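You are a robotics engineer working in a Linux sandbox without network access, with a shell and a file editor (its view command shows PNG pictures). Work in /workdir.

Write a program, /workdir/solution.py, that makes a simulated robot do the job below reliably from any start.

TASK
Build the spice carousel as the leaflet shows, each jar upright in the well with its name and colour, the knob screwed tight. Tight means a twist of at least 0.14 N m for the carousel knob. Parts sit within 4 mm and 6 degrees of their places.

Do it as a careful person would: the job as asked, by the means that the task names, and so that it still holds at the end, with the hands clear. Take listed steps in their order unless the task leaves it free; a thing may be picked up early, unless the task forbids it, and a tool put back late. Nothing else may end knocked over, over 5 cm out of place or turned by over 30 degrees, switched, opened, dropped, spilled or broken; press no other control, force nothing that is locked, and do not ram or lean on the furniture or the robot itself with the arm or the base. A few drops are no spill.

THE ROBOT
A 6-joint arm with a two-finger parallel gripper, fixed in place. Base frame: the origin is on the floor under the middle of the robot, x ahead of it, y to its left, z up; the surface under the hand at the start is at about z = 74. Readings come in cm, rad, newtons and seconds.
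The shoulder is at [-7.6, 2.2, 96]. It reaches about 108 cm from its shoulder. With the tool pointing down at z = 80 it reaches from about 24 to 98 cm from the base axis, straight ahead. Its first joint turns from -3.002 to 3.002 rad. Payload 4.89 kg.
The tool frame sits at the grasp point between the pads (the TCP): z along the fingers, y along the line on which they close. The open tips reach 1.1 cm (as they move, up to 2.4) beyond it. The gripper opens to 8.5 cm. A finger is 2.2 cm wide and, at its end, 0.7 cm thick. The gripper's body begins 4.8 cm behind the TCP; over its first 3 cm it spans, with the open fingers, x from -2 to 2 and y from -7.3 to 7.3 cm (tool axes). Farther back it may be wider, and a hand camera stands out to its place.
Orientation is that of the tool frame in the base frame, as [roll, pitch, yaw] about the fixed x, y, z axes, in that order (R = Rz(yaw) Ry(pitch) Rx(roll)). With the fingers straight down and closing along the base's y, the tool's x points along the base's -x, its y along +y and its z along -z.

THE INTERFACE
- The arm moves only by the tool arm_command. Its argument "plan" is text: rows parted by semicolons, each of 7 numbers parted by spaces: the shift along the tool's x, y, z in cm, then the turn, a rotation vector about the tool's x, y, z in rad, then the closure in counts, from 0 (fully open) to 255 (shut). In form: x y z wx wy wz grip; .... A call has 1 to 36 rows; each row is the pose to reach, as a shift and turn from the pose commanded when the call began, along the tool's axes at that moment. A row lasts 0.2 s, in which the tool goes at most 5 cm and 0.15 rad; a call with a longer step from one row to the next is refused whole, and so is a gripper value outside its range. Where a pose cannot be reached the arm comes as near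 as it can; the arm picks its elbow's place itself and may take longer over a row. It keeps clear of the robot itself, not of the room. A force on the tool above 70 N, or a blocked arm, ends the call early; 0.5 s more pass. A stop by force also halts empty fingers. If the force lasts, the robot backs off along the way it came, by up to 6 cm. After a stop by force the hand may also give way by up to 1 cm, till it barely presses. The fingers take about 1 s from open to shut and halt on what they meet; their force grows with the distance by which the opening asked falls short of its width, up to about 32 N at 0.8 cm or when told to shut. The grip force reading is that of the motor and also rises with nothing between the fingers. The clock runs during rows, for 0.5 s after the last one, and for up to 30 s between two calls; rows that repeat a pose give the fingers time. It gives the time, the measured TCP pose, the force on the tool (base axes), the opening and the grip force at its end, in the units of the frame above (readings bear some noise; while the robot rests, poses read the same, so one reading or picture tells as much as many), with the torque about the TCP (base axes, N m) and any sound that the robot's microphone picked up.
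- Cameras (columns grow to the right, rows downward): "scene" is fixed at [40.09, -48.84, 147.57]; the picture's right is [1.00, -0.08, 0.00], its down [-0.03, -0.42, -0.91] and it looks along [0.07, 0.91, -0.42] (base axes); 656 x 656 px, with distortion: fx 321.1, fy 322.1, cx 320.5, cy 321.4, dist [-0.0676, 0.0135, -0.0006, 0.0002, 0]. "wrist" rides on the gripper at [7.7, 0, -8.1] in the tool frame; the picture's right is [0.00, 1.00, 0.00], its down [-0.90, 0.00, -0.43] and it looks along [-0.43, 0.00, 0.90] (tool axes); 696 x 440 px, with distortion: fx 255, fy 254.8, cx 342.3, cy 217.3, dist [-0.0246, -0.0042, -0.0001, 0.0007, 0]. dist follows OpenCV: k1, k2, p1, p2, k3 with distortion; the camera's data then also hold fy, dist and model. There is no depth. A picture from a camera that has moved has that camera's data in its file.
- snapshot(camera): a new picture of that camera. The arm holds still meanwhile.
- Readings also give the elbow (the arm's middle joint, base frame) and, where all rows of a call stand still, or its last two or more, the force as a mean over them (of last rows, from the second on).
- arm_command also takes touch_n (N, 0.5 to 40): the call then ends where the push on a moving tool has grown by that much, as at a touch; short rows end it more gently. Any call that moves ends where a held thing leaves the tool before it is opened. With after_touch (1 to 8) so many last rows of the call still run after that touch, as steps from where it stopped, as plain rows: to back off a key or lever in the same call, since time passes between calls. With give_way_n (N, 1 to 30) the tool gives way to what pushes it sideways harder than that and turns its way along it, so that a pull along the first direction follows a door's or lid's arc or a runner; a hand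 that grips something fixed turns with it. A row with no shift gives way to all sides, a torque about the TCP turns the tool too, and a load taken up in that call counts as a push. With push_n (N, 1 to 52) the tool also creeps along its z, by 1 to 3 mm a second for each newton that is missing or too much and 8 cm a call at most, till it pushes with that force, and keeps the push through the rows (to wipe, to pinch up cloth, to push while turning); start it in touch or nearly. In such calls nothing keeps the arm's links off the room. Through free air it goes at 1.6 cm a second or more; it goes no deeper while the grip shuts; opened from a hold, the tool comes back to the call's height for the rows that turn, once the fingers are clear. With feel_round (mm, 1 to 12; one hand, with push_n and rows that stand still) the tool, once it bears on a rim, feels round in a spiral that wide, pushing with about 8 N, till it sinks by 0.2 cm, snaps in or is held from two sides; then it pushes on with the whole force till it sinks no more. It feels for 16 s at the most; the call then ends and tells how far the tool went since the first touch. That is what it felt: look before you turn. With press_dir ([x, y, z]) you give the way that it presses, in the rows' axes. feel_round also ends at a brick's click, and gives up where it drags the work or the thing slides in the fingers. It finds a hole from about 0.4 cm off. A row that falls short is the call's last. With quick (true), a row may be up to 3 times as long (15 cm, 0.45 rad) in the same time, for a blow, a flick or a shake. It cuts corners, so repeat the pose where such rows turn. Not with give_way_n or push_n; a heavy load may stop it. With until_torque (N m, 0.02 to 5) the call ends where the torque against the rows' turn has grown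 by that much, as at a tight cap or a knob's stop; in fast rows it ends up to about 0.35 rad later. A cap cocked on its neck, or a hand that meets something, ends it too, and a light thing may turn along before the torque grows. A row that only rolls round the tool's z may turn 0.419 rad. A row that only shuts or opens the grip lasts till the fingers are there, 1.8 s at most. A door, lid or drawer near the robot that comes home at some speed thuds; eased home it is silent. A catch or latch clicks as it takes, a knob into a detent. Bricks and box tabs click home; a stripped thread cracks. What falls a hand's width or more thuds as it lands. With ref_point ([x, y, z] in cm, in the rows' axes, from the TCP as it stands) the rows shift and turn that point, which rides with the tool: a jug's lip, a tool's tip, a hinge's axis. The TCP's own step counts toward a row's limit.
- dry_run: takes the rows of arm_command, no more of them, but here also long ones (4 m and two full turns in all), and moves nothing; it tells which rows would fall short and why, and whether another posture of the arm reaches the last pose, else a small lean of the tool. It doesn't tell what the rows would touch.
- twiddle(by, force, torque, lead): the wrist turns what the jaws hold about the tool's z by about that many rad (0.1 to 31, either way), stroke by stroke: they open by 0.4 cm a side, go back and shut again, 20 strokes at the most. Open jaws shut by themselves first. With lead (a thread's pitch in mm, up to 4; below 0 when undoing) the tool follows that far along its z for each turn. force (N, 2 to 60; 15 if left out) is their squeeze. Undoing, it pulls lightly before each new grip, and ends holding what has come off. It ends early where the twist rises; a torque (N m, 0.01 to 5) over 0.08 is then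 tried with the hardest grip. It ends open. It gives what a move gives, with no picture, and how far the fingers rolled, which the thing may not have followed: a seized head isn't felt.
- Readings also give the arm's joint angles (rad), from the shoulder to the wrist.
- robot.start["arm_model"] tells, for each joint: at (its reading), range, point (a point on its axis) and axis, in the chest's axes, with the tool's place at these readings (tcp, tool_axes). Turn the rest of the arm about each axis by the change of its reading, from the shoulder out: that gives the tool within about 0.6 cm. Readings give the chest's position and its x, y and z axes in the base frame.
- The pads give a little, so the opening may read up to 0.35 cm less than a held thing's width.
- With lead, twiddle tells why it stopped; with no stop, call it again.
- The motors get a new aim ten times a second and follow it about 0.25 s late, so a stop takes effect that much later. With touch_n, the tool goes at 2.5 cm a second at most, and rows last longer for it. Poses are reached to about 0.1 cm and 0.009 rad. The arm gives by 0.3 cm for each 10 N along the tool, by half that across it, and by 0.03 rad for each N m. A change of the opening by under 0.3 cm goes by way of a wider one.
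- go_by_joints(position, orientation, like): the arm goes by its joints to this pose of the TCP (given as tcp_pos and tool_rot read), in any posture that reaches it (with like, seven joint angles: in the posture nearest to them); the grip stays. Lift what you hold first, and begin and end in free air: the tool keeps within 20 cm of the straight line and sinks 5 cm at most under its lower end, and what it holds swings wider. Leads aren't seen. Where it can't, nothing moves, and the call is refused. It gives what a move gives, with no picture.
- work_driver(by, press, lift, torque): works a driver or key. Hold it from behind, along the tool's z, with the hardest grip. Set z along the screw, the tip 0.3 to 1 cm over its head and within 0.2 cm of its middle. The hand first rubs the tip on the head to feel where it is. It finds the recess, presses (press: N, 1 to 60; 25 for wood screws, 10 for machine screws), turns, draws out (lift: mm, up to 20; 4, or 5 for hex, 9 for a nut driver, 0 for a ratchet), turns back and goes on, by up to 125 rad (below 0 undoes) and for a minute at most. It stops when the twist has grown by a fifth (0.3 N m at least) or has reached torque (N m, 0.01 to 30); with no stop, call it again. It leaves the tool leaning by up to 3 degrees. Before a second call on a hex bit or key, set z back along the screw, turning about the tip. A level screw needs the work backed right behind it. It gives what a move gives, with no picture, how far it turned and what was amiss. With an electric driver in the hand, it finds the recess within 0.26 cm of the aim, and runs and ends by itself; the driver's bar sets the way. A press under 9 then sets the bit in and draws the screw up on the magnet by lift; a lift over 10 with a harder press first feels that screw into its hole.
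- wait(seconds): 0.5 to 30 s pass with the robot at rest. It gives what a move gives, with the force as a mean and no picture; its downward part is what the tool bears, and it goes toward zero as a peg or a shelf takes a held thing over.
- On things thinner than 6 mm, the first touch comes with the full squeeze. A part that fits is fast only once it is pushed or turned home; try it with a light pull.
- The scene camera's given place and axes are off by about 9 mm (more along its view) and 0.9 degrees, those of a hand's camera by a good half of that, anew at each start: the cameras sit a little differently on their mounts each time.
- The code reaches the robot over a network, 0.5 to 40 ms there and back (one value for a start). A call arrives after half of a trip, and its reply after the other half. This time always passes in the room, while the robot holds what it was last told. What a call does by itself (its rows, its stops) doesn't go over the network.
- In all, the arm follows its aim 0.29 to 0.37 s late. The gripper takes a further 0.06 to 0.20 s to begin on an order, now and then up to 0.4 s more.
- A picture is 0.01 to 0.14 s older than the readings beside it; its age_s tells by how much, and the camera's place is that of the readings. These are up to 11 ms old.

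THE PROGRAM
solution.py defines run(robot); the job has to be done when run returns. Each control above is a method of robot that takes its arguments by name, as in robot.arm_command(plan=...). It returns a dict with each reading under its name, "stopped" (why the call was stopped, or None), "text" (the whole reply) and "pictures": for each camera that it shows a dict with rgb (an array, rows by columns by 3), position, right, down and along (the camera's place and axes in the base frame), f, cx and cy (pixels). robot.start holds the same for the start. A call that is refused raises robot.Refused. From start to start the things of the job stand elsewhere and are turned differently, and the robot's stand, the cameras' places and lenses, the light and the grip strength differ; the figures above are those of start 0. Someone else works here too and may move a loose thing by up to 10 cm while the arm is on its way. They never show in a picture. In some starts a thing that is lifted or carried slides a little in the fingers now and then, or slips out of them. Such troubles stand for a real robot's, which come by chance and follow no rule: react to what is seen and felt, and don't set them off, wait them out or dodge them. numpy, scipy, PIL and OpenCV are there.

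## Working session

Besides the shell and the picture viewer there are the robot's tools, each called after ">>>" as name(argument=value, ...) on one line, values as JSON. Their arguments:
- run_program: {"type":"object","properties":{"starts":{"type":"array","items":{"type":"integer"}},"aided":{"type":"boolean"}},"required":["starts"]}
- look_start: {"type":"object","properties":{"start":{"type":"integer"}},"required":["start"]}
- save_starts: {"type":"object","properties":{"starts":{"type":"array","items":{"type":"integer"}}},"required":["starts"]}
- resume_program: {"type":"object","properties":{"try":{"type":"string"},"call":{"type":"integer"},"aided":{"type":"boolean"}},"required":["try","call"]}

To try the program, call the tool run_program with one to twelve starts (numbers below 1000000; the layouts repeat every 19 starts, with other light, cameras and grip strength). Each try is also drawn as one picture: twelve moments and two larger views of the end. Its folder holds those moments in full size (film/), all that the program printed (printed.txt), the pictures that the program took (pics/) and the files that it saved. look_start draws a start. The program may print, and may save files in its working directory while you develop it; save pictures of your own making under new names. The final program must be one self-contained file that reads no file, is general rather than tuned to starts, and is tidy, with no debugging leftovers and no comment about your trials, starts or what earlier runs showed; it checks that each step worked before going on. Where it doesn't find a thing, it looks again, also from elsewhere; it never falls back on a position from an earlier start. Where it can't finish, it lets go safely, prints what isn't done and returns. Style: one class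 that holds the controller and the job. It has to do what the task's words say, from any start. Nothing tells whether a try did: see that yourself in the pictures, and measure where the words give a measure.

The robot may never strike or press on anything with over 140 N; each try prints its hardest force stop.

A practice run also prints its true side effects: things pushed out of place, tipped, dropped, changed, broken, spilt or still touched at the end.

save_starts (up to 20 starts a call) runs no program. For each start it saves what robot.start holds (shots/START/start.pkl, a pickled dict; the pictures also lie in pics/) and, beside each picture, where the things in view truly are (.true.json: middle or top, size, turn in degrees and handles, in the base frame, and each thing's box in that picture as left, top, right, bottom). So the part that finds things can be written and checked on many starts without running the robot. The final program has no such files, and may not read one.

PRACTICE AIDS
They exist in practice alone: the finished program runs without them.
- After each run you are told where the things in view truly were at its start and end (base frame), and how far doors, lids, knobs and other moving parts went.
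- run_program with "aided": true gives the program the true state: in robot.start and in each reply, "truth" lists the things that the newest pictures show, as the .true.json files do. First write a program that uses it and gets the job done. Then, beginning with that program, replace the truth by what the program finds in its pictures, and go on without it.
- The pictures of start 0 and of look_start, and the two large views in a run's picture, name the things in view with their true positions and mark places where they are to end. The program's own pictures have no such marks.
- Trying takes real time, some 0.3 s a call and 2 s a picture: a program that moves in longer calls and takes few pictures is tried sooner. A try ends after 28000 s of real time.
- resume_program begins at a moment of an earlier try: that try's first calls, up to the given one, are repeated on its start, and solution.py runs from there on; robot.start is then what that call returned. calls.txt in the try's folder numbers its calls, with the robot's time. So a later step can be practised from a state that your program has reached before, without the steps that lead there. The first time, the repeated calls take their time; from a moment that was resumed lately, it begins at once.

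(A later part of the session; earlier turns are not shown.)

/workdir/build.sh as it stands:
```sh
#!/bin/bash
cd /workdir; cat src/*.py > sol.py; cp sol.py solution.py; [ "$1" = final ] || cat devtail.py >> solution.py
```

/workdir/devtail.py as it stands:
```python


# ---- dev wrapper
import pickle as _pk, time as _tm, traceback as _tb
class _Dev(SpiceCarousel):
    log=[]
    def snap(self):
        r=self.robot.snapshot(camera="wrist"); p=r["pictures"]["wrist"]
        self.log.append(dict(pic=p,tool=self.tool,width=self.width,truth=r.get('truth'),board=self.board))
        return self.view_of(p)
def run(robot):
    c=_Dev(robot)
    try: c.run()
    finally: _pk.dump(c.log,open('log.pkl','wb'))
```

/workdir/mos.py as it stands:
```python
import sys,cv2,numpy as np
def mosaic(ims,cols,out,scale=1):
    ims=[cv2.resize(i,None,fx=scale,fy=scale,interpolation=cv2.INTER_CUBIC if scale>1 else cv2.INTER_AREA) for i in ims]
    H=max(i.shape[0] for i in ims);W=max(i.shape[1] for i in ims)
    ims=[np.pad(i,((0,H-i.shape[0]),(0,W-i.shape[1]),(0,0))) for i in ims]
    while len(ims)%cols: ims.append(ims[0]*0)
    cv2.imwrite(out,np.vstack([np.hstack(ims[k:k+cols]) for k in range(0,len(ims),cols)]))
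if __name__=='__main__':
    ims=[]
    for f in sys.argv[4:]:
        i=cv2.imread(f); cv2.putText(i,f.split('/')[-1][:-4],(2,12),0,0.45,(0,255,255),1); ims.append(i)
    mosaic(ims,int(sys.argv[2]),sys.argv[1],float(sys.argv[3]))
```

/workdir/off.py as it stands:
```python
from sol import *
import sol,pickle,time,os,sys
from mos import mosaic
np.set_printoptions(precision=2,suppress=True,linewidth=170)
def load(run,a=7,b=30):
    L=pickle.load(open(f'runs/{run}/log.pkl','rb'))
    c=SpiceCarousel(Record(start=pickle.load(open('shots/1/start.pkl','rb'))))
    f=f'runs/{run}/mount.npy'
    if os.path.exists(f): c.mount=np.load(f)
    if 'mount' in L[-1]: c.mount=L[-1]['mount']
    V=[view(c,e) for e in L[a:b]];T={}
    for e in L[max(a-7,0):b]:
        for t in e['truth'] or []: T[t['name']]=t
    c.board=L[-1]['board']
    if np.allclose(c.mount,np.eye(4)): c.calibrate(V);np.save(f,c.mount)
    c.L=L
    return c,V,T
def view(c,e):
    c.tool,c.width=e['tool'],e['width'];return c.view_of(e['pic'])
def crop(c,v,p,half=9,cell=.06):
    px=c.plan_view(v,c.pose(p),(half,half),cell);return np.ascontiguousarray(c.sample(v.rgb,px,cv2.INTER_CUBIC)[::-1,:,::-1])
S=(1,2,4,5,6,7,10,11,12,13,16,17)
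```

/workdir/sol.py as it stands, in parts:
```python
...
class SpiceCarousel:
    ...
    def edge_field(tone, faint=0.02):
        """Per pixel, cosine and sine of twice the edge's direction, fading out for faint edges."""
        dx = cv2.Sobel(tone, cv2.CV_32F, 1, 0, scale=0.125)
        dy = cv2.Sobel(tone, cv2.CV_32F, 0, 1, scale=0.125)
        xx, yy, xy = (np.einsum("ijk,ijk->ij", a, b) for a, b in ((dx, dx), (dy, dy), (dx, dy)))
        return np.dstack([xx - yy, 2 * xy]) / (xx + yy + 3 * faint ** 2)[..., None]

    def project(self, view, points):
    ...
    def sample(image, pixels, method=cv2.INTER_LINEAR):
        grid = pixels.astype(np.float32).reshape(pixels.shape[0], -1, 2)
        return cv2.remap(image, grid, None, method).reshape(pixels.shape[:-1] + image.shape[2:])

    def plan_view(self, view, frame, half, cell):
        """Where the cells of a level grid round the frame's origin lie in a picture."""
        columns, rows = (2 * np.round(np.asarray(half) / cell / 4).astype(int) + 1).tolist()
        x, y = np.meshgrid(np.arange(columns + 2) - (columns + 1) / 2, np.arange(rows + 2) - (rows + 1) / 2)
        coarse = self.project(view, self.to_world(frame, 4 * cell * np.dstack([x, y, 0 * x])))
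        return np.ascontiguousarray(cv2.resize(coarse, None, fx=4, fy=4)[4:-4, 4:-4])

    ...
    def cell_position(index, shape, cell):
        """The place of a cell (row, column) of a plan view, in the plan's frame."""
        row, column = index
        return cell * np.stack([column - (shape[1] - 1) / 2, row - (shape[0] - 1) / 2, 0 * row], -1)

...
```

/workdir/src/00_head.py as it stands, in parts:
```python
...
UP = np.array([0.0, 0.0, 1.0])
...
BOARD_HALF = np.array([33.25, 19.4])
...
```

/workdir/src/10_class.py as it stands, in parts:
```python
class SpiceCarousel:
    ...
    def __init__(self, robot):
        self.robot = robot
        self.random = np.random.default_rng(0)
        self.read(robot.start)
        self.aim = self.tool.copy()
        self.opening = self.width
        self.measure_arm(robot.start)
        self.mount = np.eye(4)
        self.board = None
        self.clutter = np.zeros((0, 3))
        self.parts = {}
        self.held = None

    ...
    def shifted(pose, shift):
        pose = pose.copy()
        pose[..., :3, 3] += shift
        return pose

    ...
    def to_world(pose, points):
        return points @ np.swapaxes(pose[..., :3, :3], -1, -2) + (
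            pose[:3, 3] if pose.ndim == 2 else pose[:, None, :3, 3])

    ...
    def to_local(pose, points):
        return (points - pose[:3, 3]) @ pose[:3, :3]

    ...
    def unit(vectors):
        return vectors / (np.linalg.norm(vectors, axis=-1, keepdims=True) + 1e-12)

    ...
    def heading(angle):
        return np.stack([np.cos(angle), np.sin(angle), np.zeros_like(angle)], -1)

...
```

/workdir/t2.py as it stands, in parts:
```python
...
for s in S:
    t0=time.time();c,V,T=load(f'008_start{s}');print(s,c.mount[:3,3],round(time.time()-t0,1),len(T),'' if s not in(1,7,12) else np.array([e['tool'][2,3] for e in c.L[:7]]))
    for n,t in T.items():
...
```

View /workdir/pics/a.png

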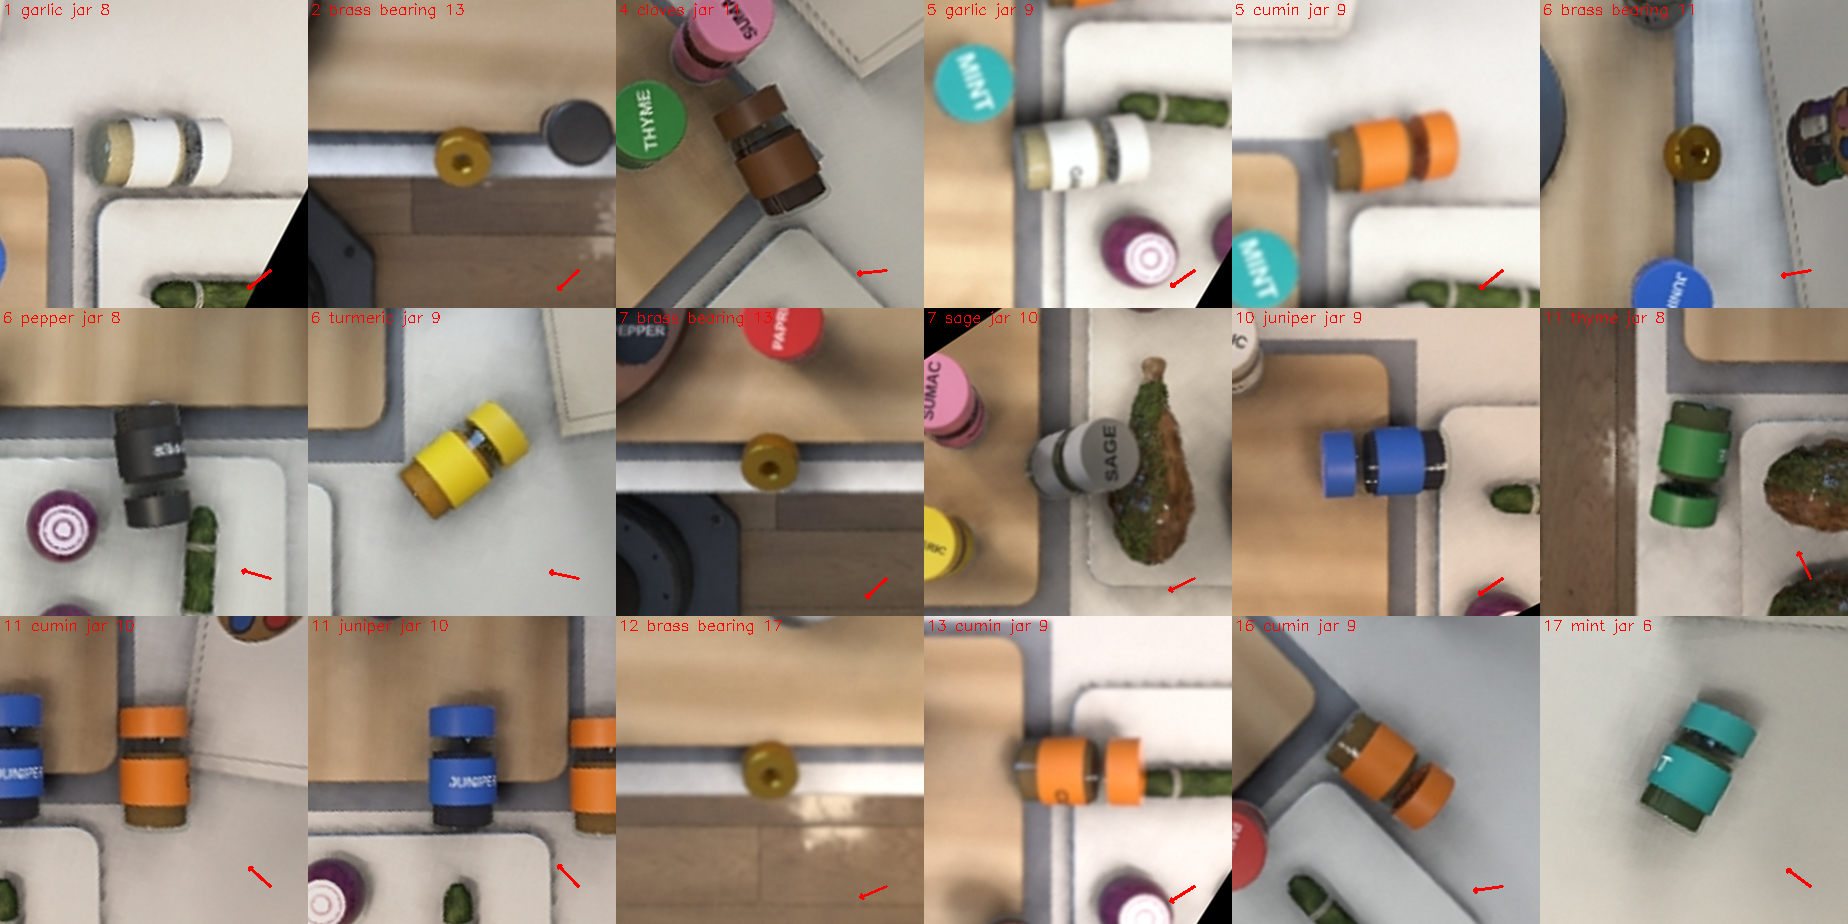

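```bash
cd /workdir; cat > src/01_shapes.py <<'E'

# The kit. All parts are turned shapes. solids and sides: (radius, from height, to height), the first for
# bulk and the second for visible flanks. rims: (radius, height, the face it bounds: 1 top, -1 bottom,
# 0 none). holes: the same for the mouths of bores. grip: (width, lowest, highest hold along the axis).
WELL_CIRCLE, WELL_RADIUS, WELL_FLOOR, TIER_THICKNESS = 5.7, 2.16, 0.4, 1.55
SHAPES = {
    "foot": Record(solids=[(6.8, 0, 1.2), (0.5, 1.2, 20)], sides=[(0.5, 2, 17.5), (0.4, 18.4, 19.8)],
                   rims=[(6.76, 1.17, 1), (6.8, 0.1, -1)], holes=[]),
    "bearing": Record(solids=[(1.7, 0, 1.4)], sides=[(1.7, 0.2, 1.2)], grip=(3.4, 0.7, 1.0),
                      rims=[(1.66, 1.36, 1), (1.66, 0.04, -1)], holes=[(0.64, 1.4, 1), (0.64, 0, -1)]),
    "tier": Record(solids=[(8.4, 0, TIER_THICKNESS), (1.4, TIER_THICKNESS, 4.2)], sides=[(1.4, 1.8, 4.0)],
                   rims=[(8.36, 1.5, 1), (8.38, 0.07, -1), (1.37, 4.14, 1)], holes=[(0.63, 4.14, 1)],
                   grip=(2.8, 2.8, 3.4)),
    "spacer": Record(solids=[(1.22, 0, 7)], sides=[(1.22, 0.3, 6.7)], grip=(2.4, 1.5, 6.2),
                     rims=[(1.2, 6.98, 1), (1.2, 0.02, -1)], holes=[(0.64, 7, 1), (0.64, 0, -1)]),
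    "knob": Record(solids=[(1.35, 0, 0.7), (0.9, 0.7, 4.7), (1.7, 4.7, 6.6)], grip=(3.4, 5.5, 5.9),
                   sides=[(0.9, 1.4, 3.9), (1.7, 5.1, 6.3)], holes=[],
                   rims=[(1.69, 6.38, 1), (1.7, 5.05, -1), (1.35, 0.2, -1)]),
    "jar": Record(solids=[(2, 0, 7.2)], sides=[(2.02, 1.7, 4.1), (2, 5.6, 7)], holes=[], grip=(4.0, 1.0, 6.2),
                  rims=[(1.98, 7.13, 1), (2, 5.46, 0), (2.02, 4.2, 0), (2.02, 1.56, 0), (1.9, 0.2, -1)]),
}
E
cat > src/40_match.py <<'E'

    # ------------------------------------------------------------------ matching outlines

    def make_shape(self, kind):
        """Adds to a part's measures the sample points of its outline and of its surface."""
        shape = Record(kind=kind, **vars(SHAPES[kind]))
        shape.height = shape.solids[-1][2]
        shape.radius = max(solid[0] for solid in shape.solids)
        circles = [(r, h * UP, face, True) for r, h, face in shape.rims]
        circles += [(r, h * UP, face, False) for r, h, face in shape.holes]
        if kind == "tier":
            circles += [(WELL_RADIUS, self.well_place(k, TIER_THICKNESS), 1, False) for k in range(6)]
        rows = [(centre + r * out, out, face, flank) for r, centre, face, flank in circles
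                for out in self.heading(np.linspace(0, 2 * np.pi, int(22 * r ** 0.6), endpoint=False))]
        shape.points, shape.outward, shape.face, shape.flank = map(np.array, zip(*rows))
        shape.flanks = np.array([(r, h, sign) for r, low, high in shape.sides for sign in (-1, 1)
                                 for h in np.linspace(low, high, int((high - low) / 0.6) + 2)])
        skin = []
        for r, low, high in shape.solids:
            loops = [(r, h) for h in np.linspace(low, high, int((high - low) / 0.6) + 2)]
            loops += [(inner, h) for inner in np.arange(r - 0.8, 0, -0.8) for h in (low, high)]
            skin += [a * self.heading(np.arange(0, 2 * np.pi, (0.4 if a == r else 0.9) / a)) + h * UP for a, h in loops]
        shape.skin = np.vstack(skin)
        return shape

    def well_place(self, index, height=WELL_FLOOR):
        return WELL_CIRCLE * self.heading((index - 1.5) * np.pi / 3) + height * UP

    def middle(self, part):
        return self.to_world(part.pose, part.shape.height / 2 * UP)

    def outline(self, shape, poses, view):
        """For each pose, the outline's points, their pixels, their normals there, and which are in sight."""
        eye = np.einsum("nij,ni->nj", poses[:, :3, :3], view.pose[:3, 3] - poses[:, :3, 3])
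        ray = self.unit(eye[:, None] - shape.points)
        seen = (ray[..., 2] * shape.face > 0.15) | (shape.flank & (np.sum(ray * shape.outward, -1) > 0.05))
        radius, height, sign = shape.flanks.T
        away = np.hypot(eye[:, :1], eye[:, 1:2])
        outward = self.heading(np.arctan2(eye[:, 1:2], eye[:, :1]) + sign * np.arccos(radius / np.maximum(away, radius)))
        spread = (len(poses),) + shape.points.shape
        points = np.hstack([np.broadcast_to(shape.points, spread), radius[:, None] * outward + height[:, None] * UP])
        tangents = np.vstack([np.cross(UP, shape.outward), np.tile(UP, (len(radius), 1))])
        broadside = np.maximum(away - radius, 0) / np.hypot(away, eye[:, 2:] - height)
        ahead = self.project(view, self.to_world(poses, points + 0.05 * tangents))
        points = self.to_world(poses, points)
        pixels = self.project(view, points)
        normals = self.unit(ahead - pixels)[..., ::-1] * np.float32((1, -1))
        return points, pixels, normals, np.hstack([seen, broadside]) * self.sample(view.free, pixels)

    def hidden(self, points, view, parts):
        """Which of the points lie behind one of the parts."""
        blocked = np.zeros(len(points), bool)
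        for part in parts:
            eye = self.to_local(part.pose, view.pose[:3, 3])
            start = self.to_local(part.pose, points)
            ray = eye - start + 1e-9
            for radius, low, high in part.shape.solids:
                ends = (np.array([[low + 0.12], [high - 0.25]]) - start[:, 2]) / ray[:, 2]
                first, last = np.maximum(ends.min(0), 0), np.minimum(ends.max(0), 1)
                nearest = np.clip(-np.sum(start[:, :2] * ray[:, :2], 1) / np.sum(ray[:, :2] ** 2, 1), first, last)
                distance = np.linalg.norm(start[:, :2] + nearest[:, None] * ray[:, :2], axis=1)
                blocked |= (first < last) & (distance < radius - 0.12)
        return blocked

    def in_front_of(self, part, view):
        """The part itself and the others that may hide some of it."""
        eye = view.pose[:3, 3]
        sight = self.unit(self.middle(part) - eye)
        size = max(part.shape.radius, part.shape.height / 2)
        return [part] + [other for other in self.parts.values() if other is not part and
                         np.linalg.norm(np.cross(self.middle(other) - eye, sight)) <
                         size + max(other.shape.radius, other.shape.height / 2)]

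    def edge_response(self, view, pixels, normals, blur=0):
        """About 1 where an edge runs along the outline, 0 where none does, -1 where one crosses it."""
        if blur not in view.edges:
            view.edges[blur] = cv2.GaussianBlur(view.edges[0], (0, 0), blur)
        field = self.sample(view.edges[blur], pixels)
        x, y = normals[..., 0], normals[..., 1]
        return field[..., 0] * (x * x - y * y) + field[..., 1] * 2 * x * y

    def pixels_per_cm(self, view, point):
        return view.lens[0, 0] / max(self.to_local(view.pose, point)[2], 5.0)

    def agreement(self, part, views):
        """How well the part's outline lies on edges (0 to 1), and how much of it is in sight, in outlines."""
        total, amount = 0.0, 0.0
        for view in views:
            points, pixels, normals, weight = (a[0] for a in self.outline(part.shape, part.pose[None], view))
            if weight.any():
                weight = weight * ~self.hidden(points, view, self.in_front_of(part, view)) / len(weight)
                slack = 0.06 * self.pixels_per_cm(view, self.middle(part)) * np.array([-1, 0, 1])[:, None, None]
                total += weight @ self.edge_response(view, pixels + slack * normals, normals).max(0)
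                amount += weight.sum()
        return total / (amount + 0.01), amount

    def varied(self, part, changes, axes):
        """The part's pose after shifts and turns about its middle, given along these axes."""
        pivot = self.middle(part)
        return self.pose(pivot + changes[:, :3] @ axes.T, changes[:, 3:] @ axes.T) @ self.shifted(part.pose, -pivot)

    def search(self, part, views, spread, axes=np.eye(3), tries=160):
        """Coarse fit: tries poses at random, ever closer round the best ones."""
        mean, spread = np.zeros(6), np.array(spread, float)
        for _ in range(5):
            changes = mean + spread * self.random.standard_normal((tries, 6)) * (np.arange(tries) > 0)[:, None]
            poses = self.varied(part, changes, axes)
            total, amount = 0.0, 10.0
            for view in views:
                blur = 0.3 * spread[:3].max() * self.pixels_per_cm(view, self.middle(part))
                _, pixels, normals, weight = self.outline(part.shape, poses, view)
                response = self.edge_response(view, pixels, normals, 1.5 if blur > 1 else 0)
                total, amount = total + np.sum(weight * response, 1), amount + weight.sum(1)
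            best = changes[np.argsort(-total / amount)[:8]]
            mean, spread = best[0], 0.3 * spread + 0.35 * best.std(0)
        part.pose = self.varied(part, mean[None], axes)[0]

    def refine(self, part, views, spread, axes=np.eye(3), ranges=(0.3, 0.2, 0.12, 0.1)):
        """Fine fit: draws the outline onto the nearest edges. spread tells how freely the pose may change."""
        spread = np.array(spread, float)
        for reach in ranges:
            nudged = self.varied(part, 0.01 * np.eye(6), axes) @ np.linalg.inv(part.pose)
            slopes, offsets, weights, scales = [], [], [], []
            for view in views:
                points, pixels, normals, weight = (a[0] for a in self.outline(part.shape, part.pose[None], view))
                weight = weight * ~self.hidden(points, view, self.in_front_of(part, view))
                window = max(reach * self.pixels_per_cm(view, self.middle(part)), 1.3)
                offset, strength = self.nearest_edge(view, pixels, normals, window)
                moved = self.project(view, self.to_world(nudged, points)) - pixels
                slopes.append(100 * np.sum(moved * normals, -1).T * spread)
                offsets.append(offset)
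                weights.append(weight * strength)
                scales.append(np.full(len(offset), 0.4 * window))
            slopes, offsets, weights, scales = map(np.concatenate, (slopes, offsets, weights, scales))
            change = np.zeros(6)
            for ease in (3, 2, 1.5, 1, 1, 1):
                trust = weights / (1 + ((offsets - slopes @ change) / (ease * scales)) ** 2) ** 2 / scales ** 2
                change = np.linalg.solve(slopes.T * trust @ slopes + np.eye(6), slopes.T * trust @ offsets)
            part.pose = self.varied(part, (change * spread)[None], axes)[0]

    def nearest_edge(self, view, pixels, normals, window):
        """Along each normal, the offset in pixels of the most likely edge, and how far it is to be trusted."""
        steps = 0.5 * np.arange(-int(4 * window) - 2, int(4 * window) + 3)
        probes = pixels[:, None] + steps[:, None] * normals[:, None]
        profile = self.sample(view.tone, probes, cv2.INTER_CUBIC)
        slope = np.linalg.norm(profile[:, 2:] - profile[:, :-2], axis=-1)
        left, centre, right = slope[:, :-2], slope[:, 1:-1], slope[:, 2:]
        steps, probes = steps[2:-2], probes[:, 2:-2]
        strength = np.maximum(self.edge_response(view, probes, normals[:, None]), 0) * self.sample(view.free, probes)
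        strength *= (centre >= left) & (centre > right)
        best = np.arange(len(pixels)), np.argmax(strength * centre ** 0.5 * np.exp(-0.5 * (steps / window) ** 2), 1)
        fraction = (right - left)[best] / np.maximum((2 * centre - left - right)[best], 1e-6)
        return steps[best[1]] + 0.25 * np.clip(fraction, -1, 1), strength[best]

    def best_views(self, point, views, count=8):
        seeing = [view for view in views if self.sample(view.free, self.project(view, point[None]))[0] > 0.5]
        return sorted(seeing, key=lambda view: np.linalg.norm(view.pose[:3, 3] - point))[:count]

    def edge_plan(self, views, height):
        """The edges that the pictures agree on at this height over the board, seen from above."""
        frame = self.shifted(self.board, height * UP)
        total, amount = 0.0, 0.3
        for view in views:
            pixels = self.plan_view(view, frame, SEARCH_HALF, PLAN_CELL)
            eye = self.to_local(frame, view.pose[:3, 3])
            y, x = (PLAN_CELL * (np.arange(n, dtype=np.float32) - n / 2) for n in pixels.shape[:2])
            steep = 1 / (1 + ((x - eye[0]) ** 2 + (y[:, None] - eye[1]) ** 2) / eye[2] ** 2)
            weight = (self.sample(view.free, pixels) * steep.astype(np.float32) ** 3)[..., None]
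            total = total + weight * self.edge_field(self.sample(view.tone, pixels))
            amount = amount + weight
        return total / amount

    def guesses(self, plan, shape, poses, count, level=None):
        """Where on the board's plan the outline fits best in one of these poses; level picks out one rim."""
        half = int(max(shape.radius, 4.5) / PLAN_CELL) + 3
        above = Record(pose=self.pose((0, 0, 1000), (np.pi, 0, 0)), dist=np.zeros(5),
                       lens=np.array([[1000 / PLAN_CELL, 0, half], [0, -1000 / PLAN_CELL, half]]),
                       free=np.ones((2 * half + 1,) * 2, np.float32))
        fits = []
        for points, pixels, normals, weight in zip(*self.outline(shape, poses, above)):
            if level is not None:
                weight = weight * (abs(points[:, 2] - level) < 0.5)
            x, y = normals.T
            fit = 0
            for channel, value in enumerate((x * x - y * y, 2 * x * y)):
                kernel = np.zeros_like(above.free)
                np.add.at(kernel, tuple(pixels.round().astype(int).T[::-1]), value * weight / weight.sum())
                fit = fit + cv2.filter2D(plan[..., channel], -1, cv2.GaussianBlur(kernel, (0, 0), 0.8))
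            fits.append(fit)
        which, fit = np.argmax(fits, 0), np.max(fits, 0)
        peaks = np.argwhere(fit == maximum_filter(fit, int(2 / PLAN_CELL)))
        peaks = peaks[np.argsort(-fit[tuple(peaks.T)])[:count]]
        return [(fit[tuple(peak)], self.board @ self.shifted(poses[which[tuple(peak)]],
                                                             self.cell_position(peak, fit.shape, PLAN_CELL)))
                for peak in peaks]
E
cat >> src/00_head.py <<'E'
SEARCH_HALF = BOARD_HALF + 20
PLAN_CELL = 0.18
E
sed -i 's/        self.held = None/        self.held = None\n        self.shapes = {kind: self.make_shape(kind) for kind in SHAPES}/' src/10_class.py; ./build.sh
cat > t3.py <<'E'
from off import *
for s in map(int,sys.argv[1:]):
    c,V,T=load(f'008_start{s}');t0=time.time()
    P={h:c.edge_plan(V,h) for h in (1.4,6.4,7.1)};print('==',s,round(time.time()-t0,1))
    for kind,h,n in (('foot',1.4,2),('tier',1.4,3),('bearing',1.4,3),('spacer',7.1,3),('knob',6.4,3),('jar',7.1,15)):
        sh=c.shapes[kind];yaws=np.radians(np.arange(0,60,3.)) if kind=='tier' else np.zeros(1);o=[]
        for f,pose in c.guesses(P[h],sh,c.pose(turn=yaws[:,None]*UP),n,h):
            p=Record(shape=sh,pose=pose);W=c.best_views(c.middle(p),V)
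            c.refine(p,W,(.3,.3,.3,0,0,.05*(kind=='tier')));a,m=c.agreement(p,W)
            nm=min(T,key=lambda k:np.linalg.norm(T[k]['centre']-c.middle(p)));e=c.middle(p)-T[nm]['centre']
            o.append(f"{f:.2f}/{a:.2f}"+(f" {nm[:4]} {np.hypot(*e[:2]):.2f} {e[2]:+.2f}" if np.linalg.norm(e)<2 else ''))
        print(kind,' | '.join(o))
    print(round(time.time()-t0,1))
E
python3 t3.py 1 5 7
```

```text
== 1 1.0
foot 0.84/0.94 caro 0.06 +0.07 | 0.37/0.29
tier 0.82/0.92 | 0.80/0.92 waln 0.02 +0.01 | 0.28/0.33
bearing 0.77/0.93 bras 0.04 +0.05 | 0.50/0.61 | 0.49/0.62
spacer 0.72/0.88 spac 0.01 +0.06 | 0.31/0.35 juni 0.82 -0.19 | 0.29/0.39 juni 0.94 +0.18
knob 0.76/0.90 | 0.53/0.54 juni 0.30 -0.06 | 0.50/0.62 turm 0.07 -0.26
jar 0.80/0.90 juni 0.02 +0.15 | 0.79/0.90 turm 0.06 +0.11 | 0.78/0.89 mint 0.06 +0.09 | 0.76/0.88 cumi 0.08 +0.12 | 0.75/0.86 papr 0.06 +0.07 | 0.75/0.85 rose 0.05 +0.09 | 0.75/0.83 thym 0.03 +0.14 | 0.74/0.84 clov 0.02 +0.09 | 0.73/0.80 pepp 0.03 +0.05 | 0.71/0.82 suma 0.05 +0.08 | 0.61/0.71 sage 0.03 +0.09 | 0.37/0.39 | 0.26/0.27 | 0.26/0.10 | 0.26/0.30
2.3
== 5 0.7
foot 0.82/0.91 caro 0.08 -0.15 | 0.37/0.33
tier 0.82/0.91 | 0.78/0.89 waln 0.05 -0.13 | 0.28/0.30
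bearing 0.74/0.89 bras 0.07 +0.01 | 0.50/0.60 | 0.49/0.61
spacer 0.70/0.82 spac 0.06 -0.03 | 0.30/0.35 juni 1.16 +0.15 | 0.29/0.36 juni 0.88 +0.18
knob 0.66/0.77 | 0.55/0.59 mint 0.35 -0.52 | 0.55/0.57 juni 0.28 -0.03
jar 0.81/0.86 juni 0.06 -0.09 | 0.77/0.86 mint 0.06 -0.02 | 0.75/0.83 papr 0.08 -0.04 | 0.74/0.82 thym 0.09 +0.01 | 0.72/0.84 turm 0.05 +0.02 | 0.72/0.81 rose 0.04 +0.04 | 0.71/0.76 clov 0.05 -0.04 | 0.71/0.78 pepp 0.08 -0.01 | 0.64/0.78 sage 0.05 +0.00 | 0.61/0.76 suma 0.01 +0.11 | 0.34/0.29 | 0.31/0.16 | 0.31/0.16 | 0.30/0.31 | 0.28/0.27
2.0
== 7 0.7
foot 0.84/0.93 caro 0.00 -0.01 | 0.36/0.28
tier 0.81/0.91 | 0.78/0.91 waln 0.11 -0.05 | 0.28/0.31
bearing 0.50/0.66 | 0.50/0.60 | 0.44/0.53
spacer 0.65/0.81 spac 0.05 +0.08 | 0.29/0.44 | 0.28/0.34 juni 0.88 -0.24
knob 0.67/0.84 | 0.49/0.57 cumi 0.17 -0.36 | 0.48/0.56 mint 0.23 -0.35
jar 0.83/0.85 garl 0.05 +0.11 | 0.77/0.88 mint 0.04 +0.08 | 0.76/0.86 juni 0.04 +0.09 | 0.76/0.74 turm 0.06 +0.07 | 0.75/0.86 suma 0.05 +0.10 | 0.74/0.80 pepp 0.05 +0.04 | 0.73/0.84 cumi 0.03 +0.09 | 0.73/0.84 rose 0.05 +0.05 | 0.71/0.83 thym 0.03 +0.07 | 0.71/0.84 papr 0.08 -0.09 | 0.65/0.82 clov 0.05 +0.06 | 0.36/0.33 | 0.31/0.36 sage 1.20 +0.64 | 0.28/0.30 | 0.28/0.21
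2.0
```

```bash
cd /workdir; cat > t4.py <<'E'
from off import *
def leaning(c,sh,tilt,h,step):
    a=np.radians(np.arange(0,360,step))
    return c.pose(h*UP,a[:,None]*UP)@c.pose(turn=(0,np.radians(tilt),0))@c.pose(-sh.height/2*UP)
for s in map(int,sys.argv[1:]):
    c,V,T=load(f'008_start{s}');t0=time.time()
    P={h:c.edge_plan(V,h) for h in (.7,1.4,2.2,5,6.4,7.1)};print('==',s,round(time.time()-t0,1))
    for kind,h,n in (('foot',1.4,1),('tier',1.4,2),('spacer',7.1,1),('knob',6.4,1),('jar',7.1,12)):
        sh=c.shapes[kind];yaws=np.radians(np.arange(0,60,3.)) if kind=='tier' else np.zeros(1);o=[]
        for f,pose in c.guesses(P[h],sh,c.pose(turn=yaws[:,None]*UP),n,h):
            p=Record(shape=sh,pose=pose);W=c.best_views(c.middle(p),V)
            c.refine(p,W,(.3,.3,.3,0,0,.05*(kind=='tier')));a,m=c.agreement(p,W)
            if a>.6:c.parts[len(c.parts)]=p
    for kind,tilt,mid,h,step in (('jar',90,.7,1.4,10),('jar',90,2,2.2,10),('jar',60,2.3,2.2,15),('jar',30,3,5,30),('bearing',28,.1,.7,30)):
        sh=c.shapes[kind];o=[]
        if not any(t['tilt']>5 and kind in n for n,t in T.items()):continue
        for f,pose in c.guesses(P[h],sh,leaning(c,sh,tilt,mid,step),80):
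            p=Record(shape=sh,pose=pose)
            if any(np.linalg.norm((c.middle(p)-c.middle(q))[:2])<q.shape.radius+1 for q in c.parts.values()):continue
            W=c.best_views(c.middle(p),V,6)
            if len(W)<3: continue
            c.search(p,W,(.3,.3,.6,.2,.2,.1));c.refine(p,W,(.3,.3,.3,.1,.1,.1));a,m=c.agreement(p,W)
            nm=min(T,key=lambda k:np.linalg.norm(T[k]['centre']-c.middle(p)));e=np.linalg.norm(c.middle(p)-T[nm]['centre'])
            o.append((a,f"#{len(o)} {f:.2f}/{a:.2f}"+(f" {nm[:4]} {e:.2f} t{np.degrees(np.arccos(p.pose[2,2])):.0f} h{np.degrees(np.arctan2(p.pose[1,2],p.pose[0,2])):.0f}" if e<4 else '')))
            if len(o)>9:break
        print(kind,tilt,mid,' | '.join(x for a,x in sorted(o)[::-1][:5]))
    print(round(time.time()-t0,1))
E
python3 t4.py 1 4 5 6 7 11 12 13
```

```text
== 1 1.9
jar 90 0.7 #3 0.44/0.44 | #7 0.42/0.43 | #9 0.40/0.42 | #4 0.44/0.42 | #0 0.46/0.41
jar 90 2 #2 0.40/0.42 | #6 0.36/0.41 | #5 0.37/0.40 | #1 0.41/0.40 | #0 0.41/0.39
jar 60 2.3 #1 0.30/0.43 | #4 0.28/0.42 | #8 0.25/0.41 | #6 0.26/0.41 | #3 0.28/0.41
jar 30 3 #2 0.24/0.47 | #0 0.28/0.44 | #6 0.23/0.42 | #4 0.24/0.40 | #5 0.24/0.39
10.4
== 4 1.5
jar 90 0.7 #1 0.46/0.46 | #2 0.45/0.43 | #8 0.37/0.41 | #3 0.45/0.40 | #4 0.44/0.40
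jar 90 2 #4 0.40/0.42 | #1 0.42/0.39 | #2 0.42/0.39 | #3 0.41/0.39 | #0 0.43/0.38
jar 60 2.3 #3 0.27/0.45 | #9 0.24/0.42 | #4 0.27/0.42 | #0 0.33/0.42 | #6 0.26/0.40
jar 30 3 #1 0.31/0.42 | #0 0.34/0.38 | #8 0.23/0.36 | #7 0.24/0.36 | #9 0.23/0.35
10.2
== 5 1.5
jar 90 0.7 #2 0.46/0.41 | #3 0.45/0.40 | #4 0.45/0.40 | #0 0.47/0.39 | #5 0.38/0.35
jar 90 2 #0 0.42/0.42 | #3 0.41/0.42 | #2 0.41/0.39 | #1 0.41/0.38 | #7 0.37/0.37
jar 60 2.3 #2 0.28/0.50 cumi 1.55 t58 h-157 | #6 0.27/0.46 garl 1.81 t61 h-171 | #8 0.26/0.44 | #1 0.28/0.40 | #4 0.28/0.39
jar 30 3 #4 0.28/0.59 | #5 0.25/0.50 cumi 0.70 t42 h-145 | #0 0.30/0.44 | #3 0.28/0.43 | #8 0.24/0.39
10.5
== 6 1.5
jar 90 0.7 #0 0.44/0.44 | #5 0.43/0.42 | #4 0.44/0.42 | #7 0.39/0.42 | #9 0.36/0.41
jar 90 2 #1 0.42/0.44 | #0 0.43/0.42 | #2 0.41/0.42 | #6 0.35/0.39 | #3 0.41/0.38
jar 60 2.3 #6 0.26/0.72 turm 0.20 t92 h37 | #3 0.28/0.45 | #1 0.29/0.43 | #4 0.28/0.42 | #5 0.26/0.39
jar 30 3 #8 0.23/0.52 | #7 0.23/0.46 | #3 0.25/0.45 | #4 0.25/0.38 | #2 0.26/0.37
bearing 28 0.1 #0 0.49/0.73 bras 0.11 t33 h-3 | #1 0.40/0.68 | #2 0.39/0.63 | #5 0.29/0.47 | #4 0.32/0.44
11.2
== 7 1.6
jar 90 0.7 #4 0.45/0.44 | #3 0.46/0.42 | #6 0.43/0.40 | #7 0.40/0.40 | #1 0.47/0.40
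jar 90 2 #2 0.42/0.43 | #4 0.42/0.41 | #0 0.42/0.40 | #3 0.42/0.40 | #5 0.41/0.39
jar 60 2.3 #2 0.28/0.46 | #5 0.27/0.42 | #1 0.33/0.41 | #3 0.28/0.40 | #4 0.27/0.40
jar 30 3 #0 0.35/0.79 sage 0.08 t30 h-3 | #3 0.25/0.48 | #1 0.31/0.46 sage 2.67 t34 h148 | #4 0.24/0.46 | #2 0.30/0.43
bearing 28 0.1 #0 0.43/0.72 bras 0.04 t36 h-89 | #2 0.38/0.65 | #3 0.36/0.64 | #1 0.39/0.48 | #4 0.35/0.45
11.7
== 11 1.5
jar 90 0.7 #5 0.43/0.43 | #2 0.44/0.40 | #3 0.43/0.40 | #1 0.44/0.39 | #7 0.39/0.37
jar 90 2 #7 0.38/0.76 cumi 0.15 t90 h92 | #5 0.39/0.41 | #3 0.40/0.39 | #6 0.39/0.37 | #1 0.42/0.37
jar 60 2.3 #4 0.30/0.76 cumi 0.15 t90 h92 | #1 0.35/0.75 juni 0.16 t90 h91 | #0 0.38/0.47 juni 1.50 t59 h-100 | #5 0.29/0.46 | #7 0.29/0.39
jar 30 3 #5 0.23/0.48 | #2 0.27/0.47 thym 1.69 t60 h77 | #1 0.28/0.45 thym 2.31 t3 h-90 | #3 0.25/0.43 | #0 0.29/0.43
11.2
== 12 1.6
bearing 28 0.1 #0 0.47/0.70 bras 0.12 t30 h-87 | #3 0.35/0.67 | #1 0.39/0.66 | #2 0.35/0.46 | #4 0.35/0.46
4.1
== 13 1.7
jar 90 0.7 #3 0.44/0.41 | #1 0.44/0.40 | #8 0.37/0.38 | #7 0.38/0.37 | #2 0.44/0.37
jar 90 2 #2 0.42/0.42 | #4 0.39/0.41 | #8 0.38/0.39 | #0 0.43/0.38 | #7 0.39/0.36
jar 60 2.3 #8 0.27/0.63 cumi 0.19 t69 h-0 | #2 0.29/0.48 | #3 0.29/0.43 | #9 0.26/0.43 | #1 0.29/0.41
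jar 30 3 #9 0.24/0.46 | #1 0.28/0.44 | #5 0.25/0.42 | #7 0.24/0.41 | #6 0.25/0.39
11.4
```

```bash
cd /workdir && ls && ls src runs && cat build.sh && wc -l src/*.py
```

```text
V1.pkl
ba0.py
base.py
build.sh
devtail.py
dv.py
hand.py
mos.py
off.py
ortho.py
pics
prof.py
rings.py
runs
shots
sol.py
solution.py
src
start0
survey.py
t1.py
t2.py
t3.py
t4.py
runs:
002_start1
003_start0
004_start1
006_start1
007_start11
007_start16
007_start4
007_start6
008_start1
008_start10
008_start11
008_start12
008_start13
008_start16
008_start17
008_start2
008_start4
008_start5
008_start6
008_start7

src:
00_head.py
01_shapes.py
10_class.py
20_arm.py
30_camera.py
40_match.py
50_board.py
60_tmp.py
99_run.py
#!/bin/bash
cd /workdir; cat src/*.py > sol.py; cp sol.py solution.py; [ "$1" = final ] || cat devtail.py >> solution.py
   34 src/00_head.py
   21 src/01_shapes.py
   65 src/10_class.py
  111 src/20_arm.py
  104 src/30_camera.py
  195 src/40_match.py
   77 src/50_board.py
   28 src/60_tmp.py
    4 src/99_run.py
  639 total
```

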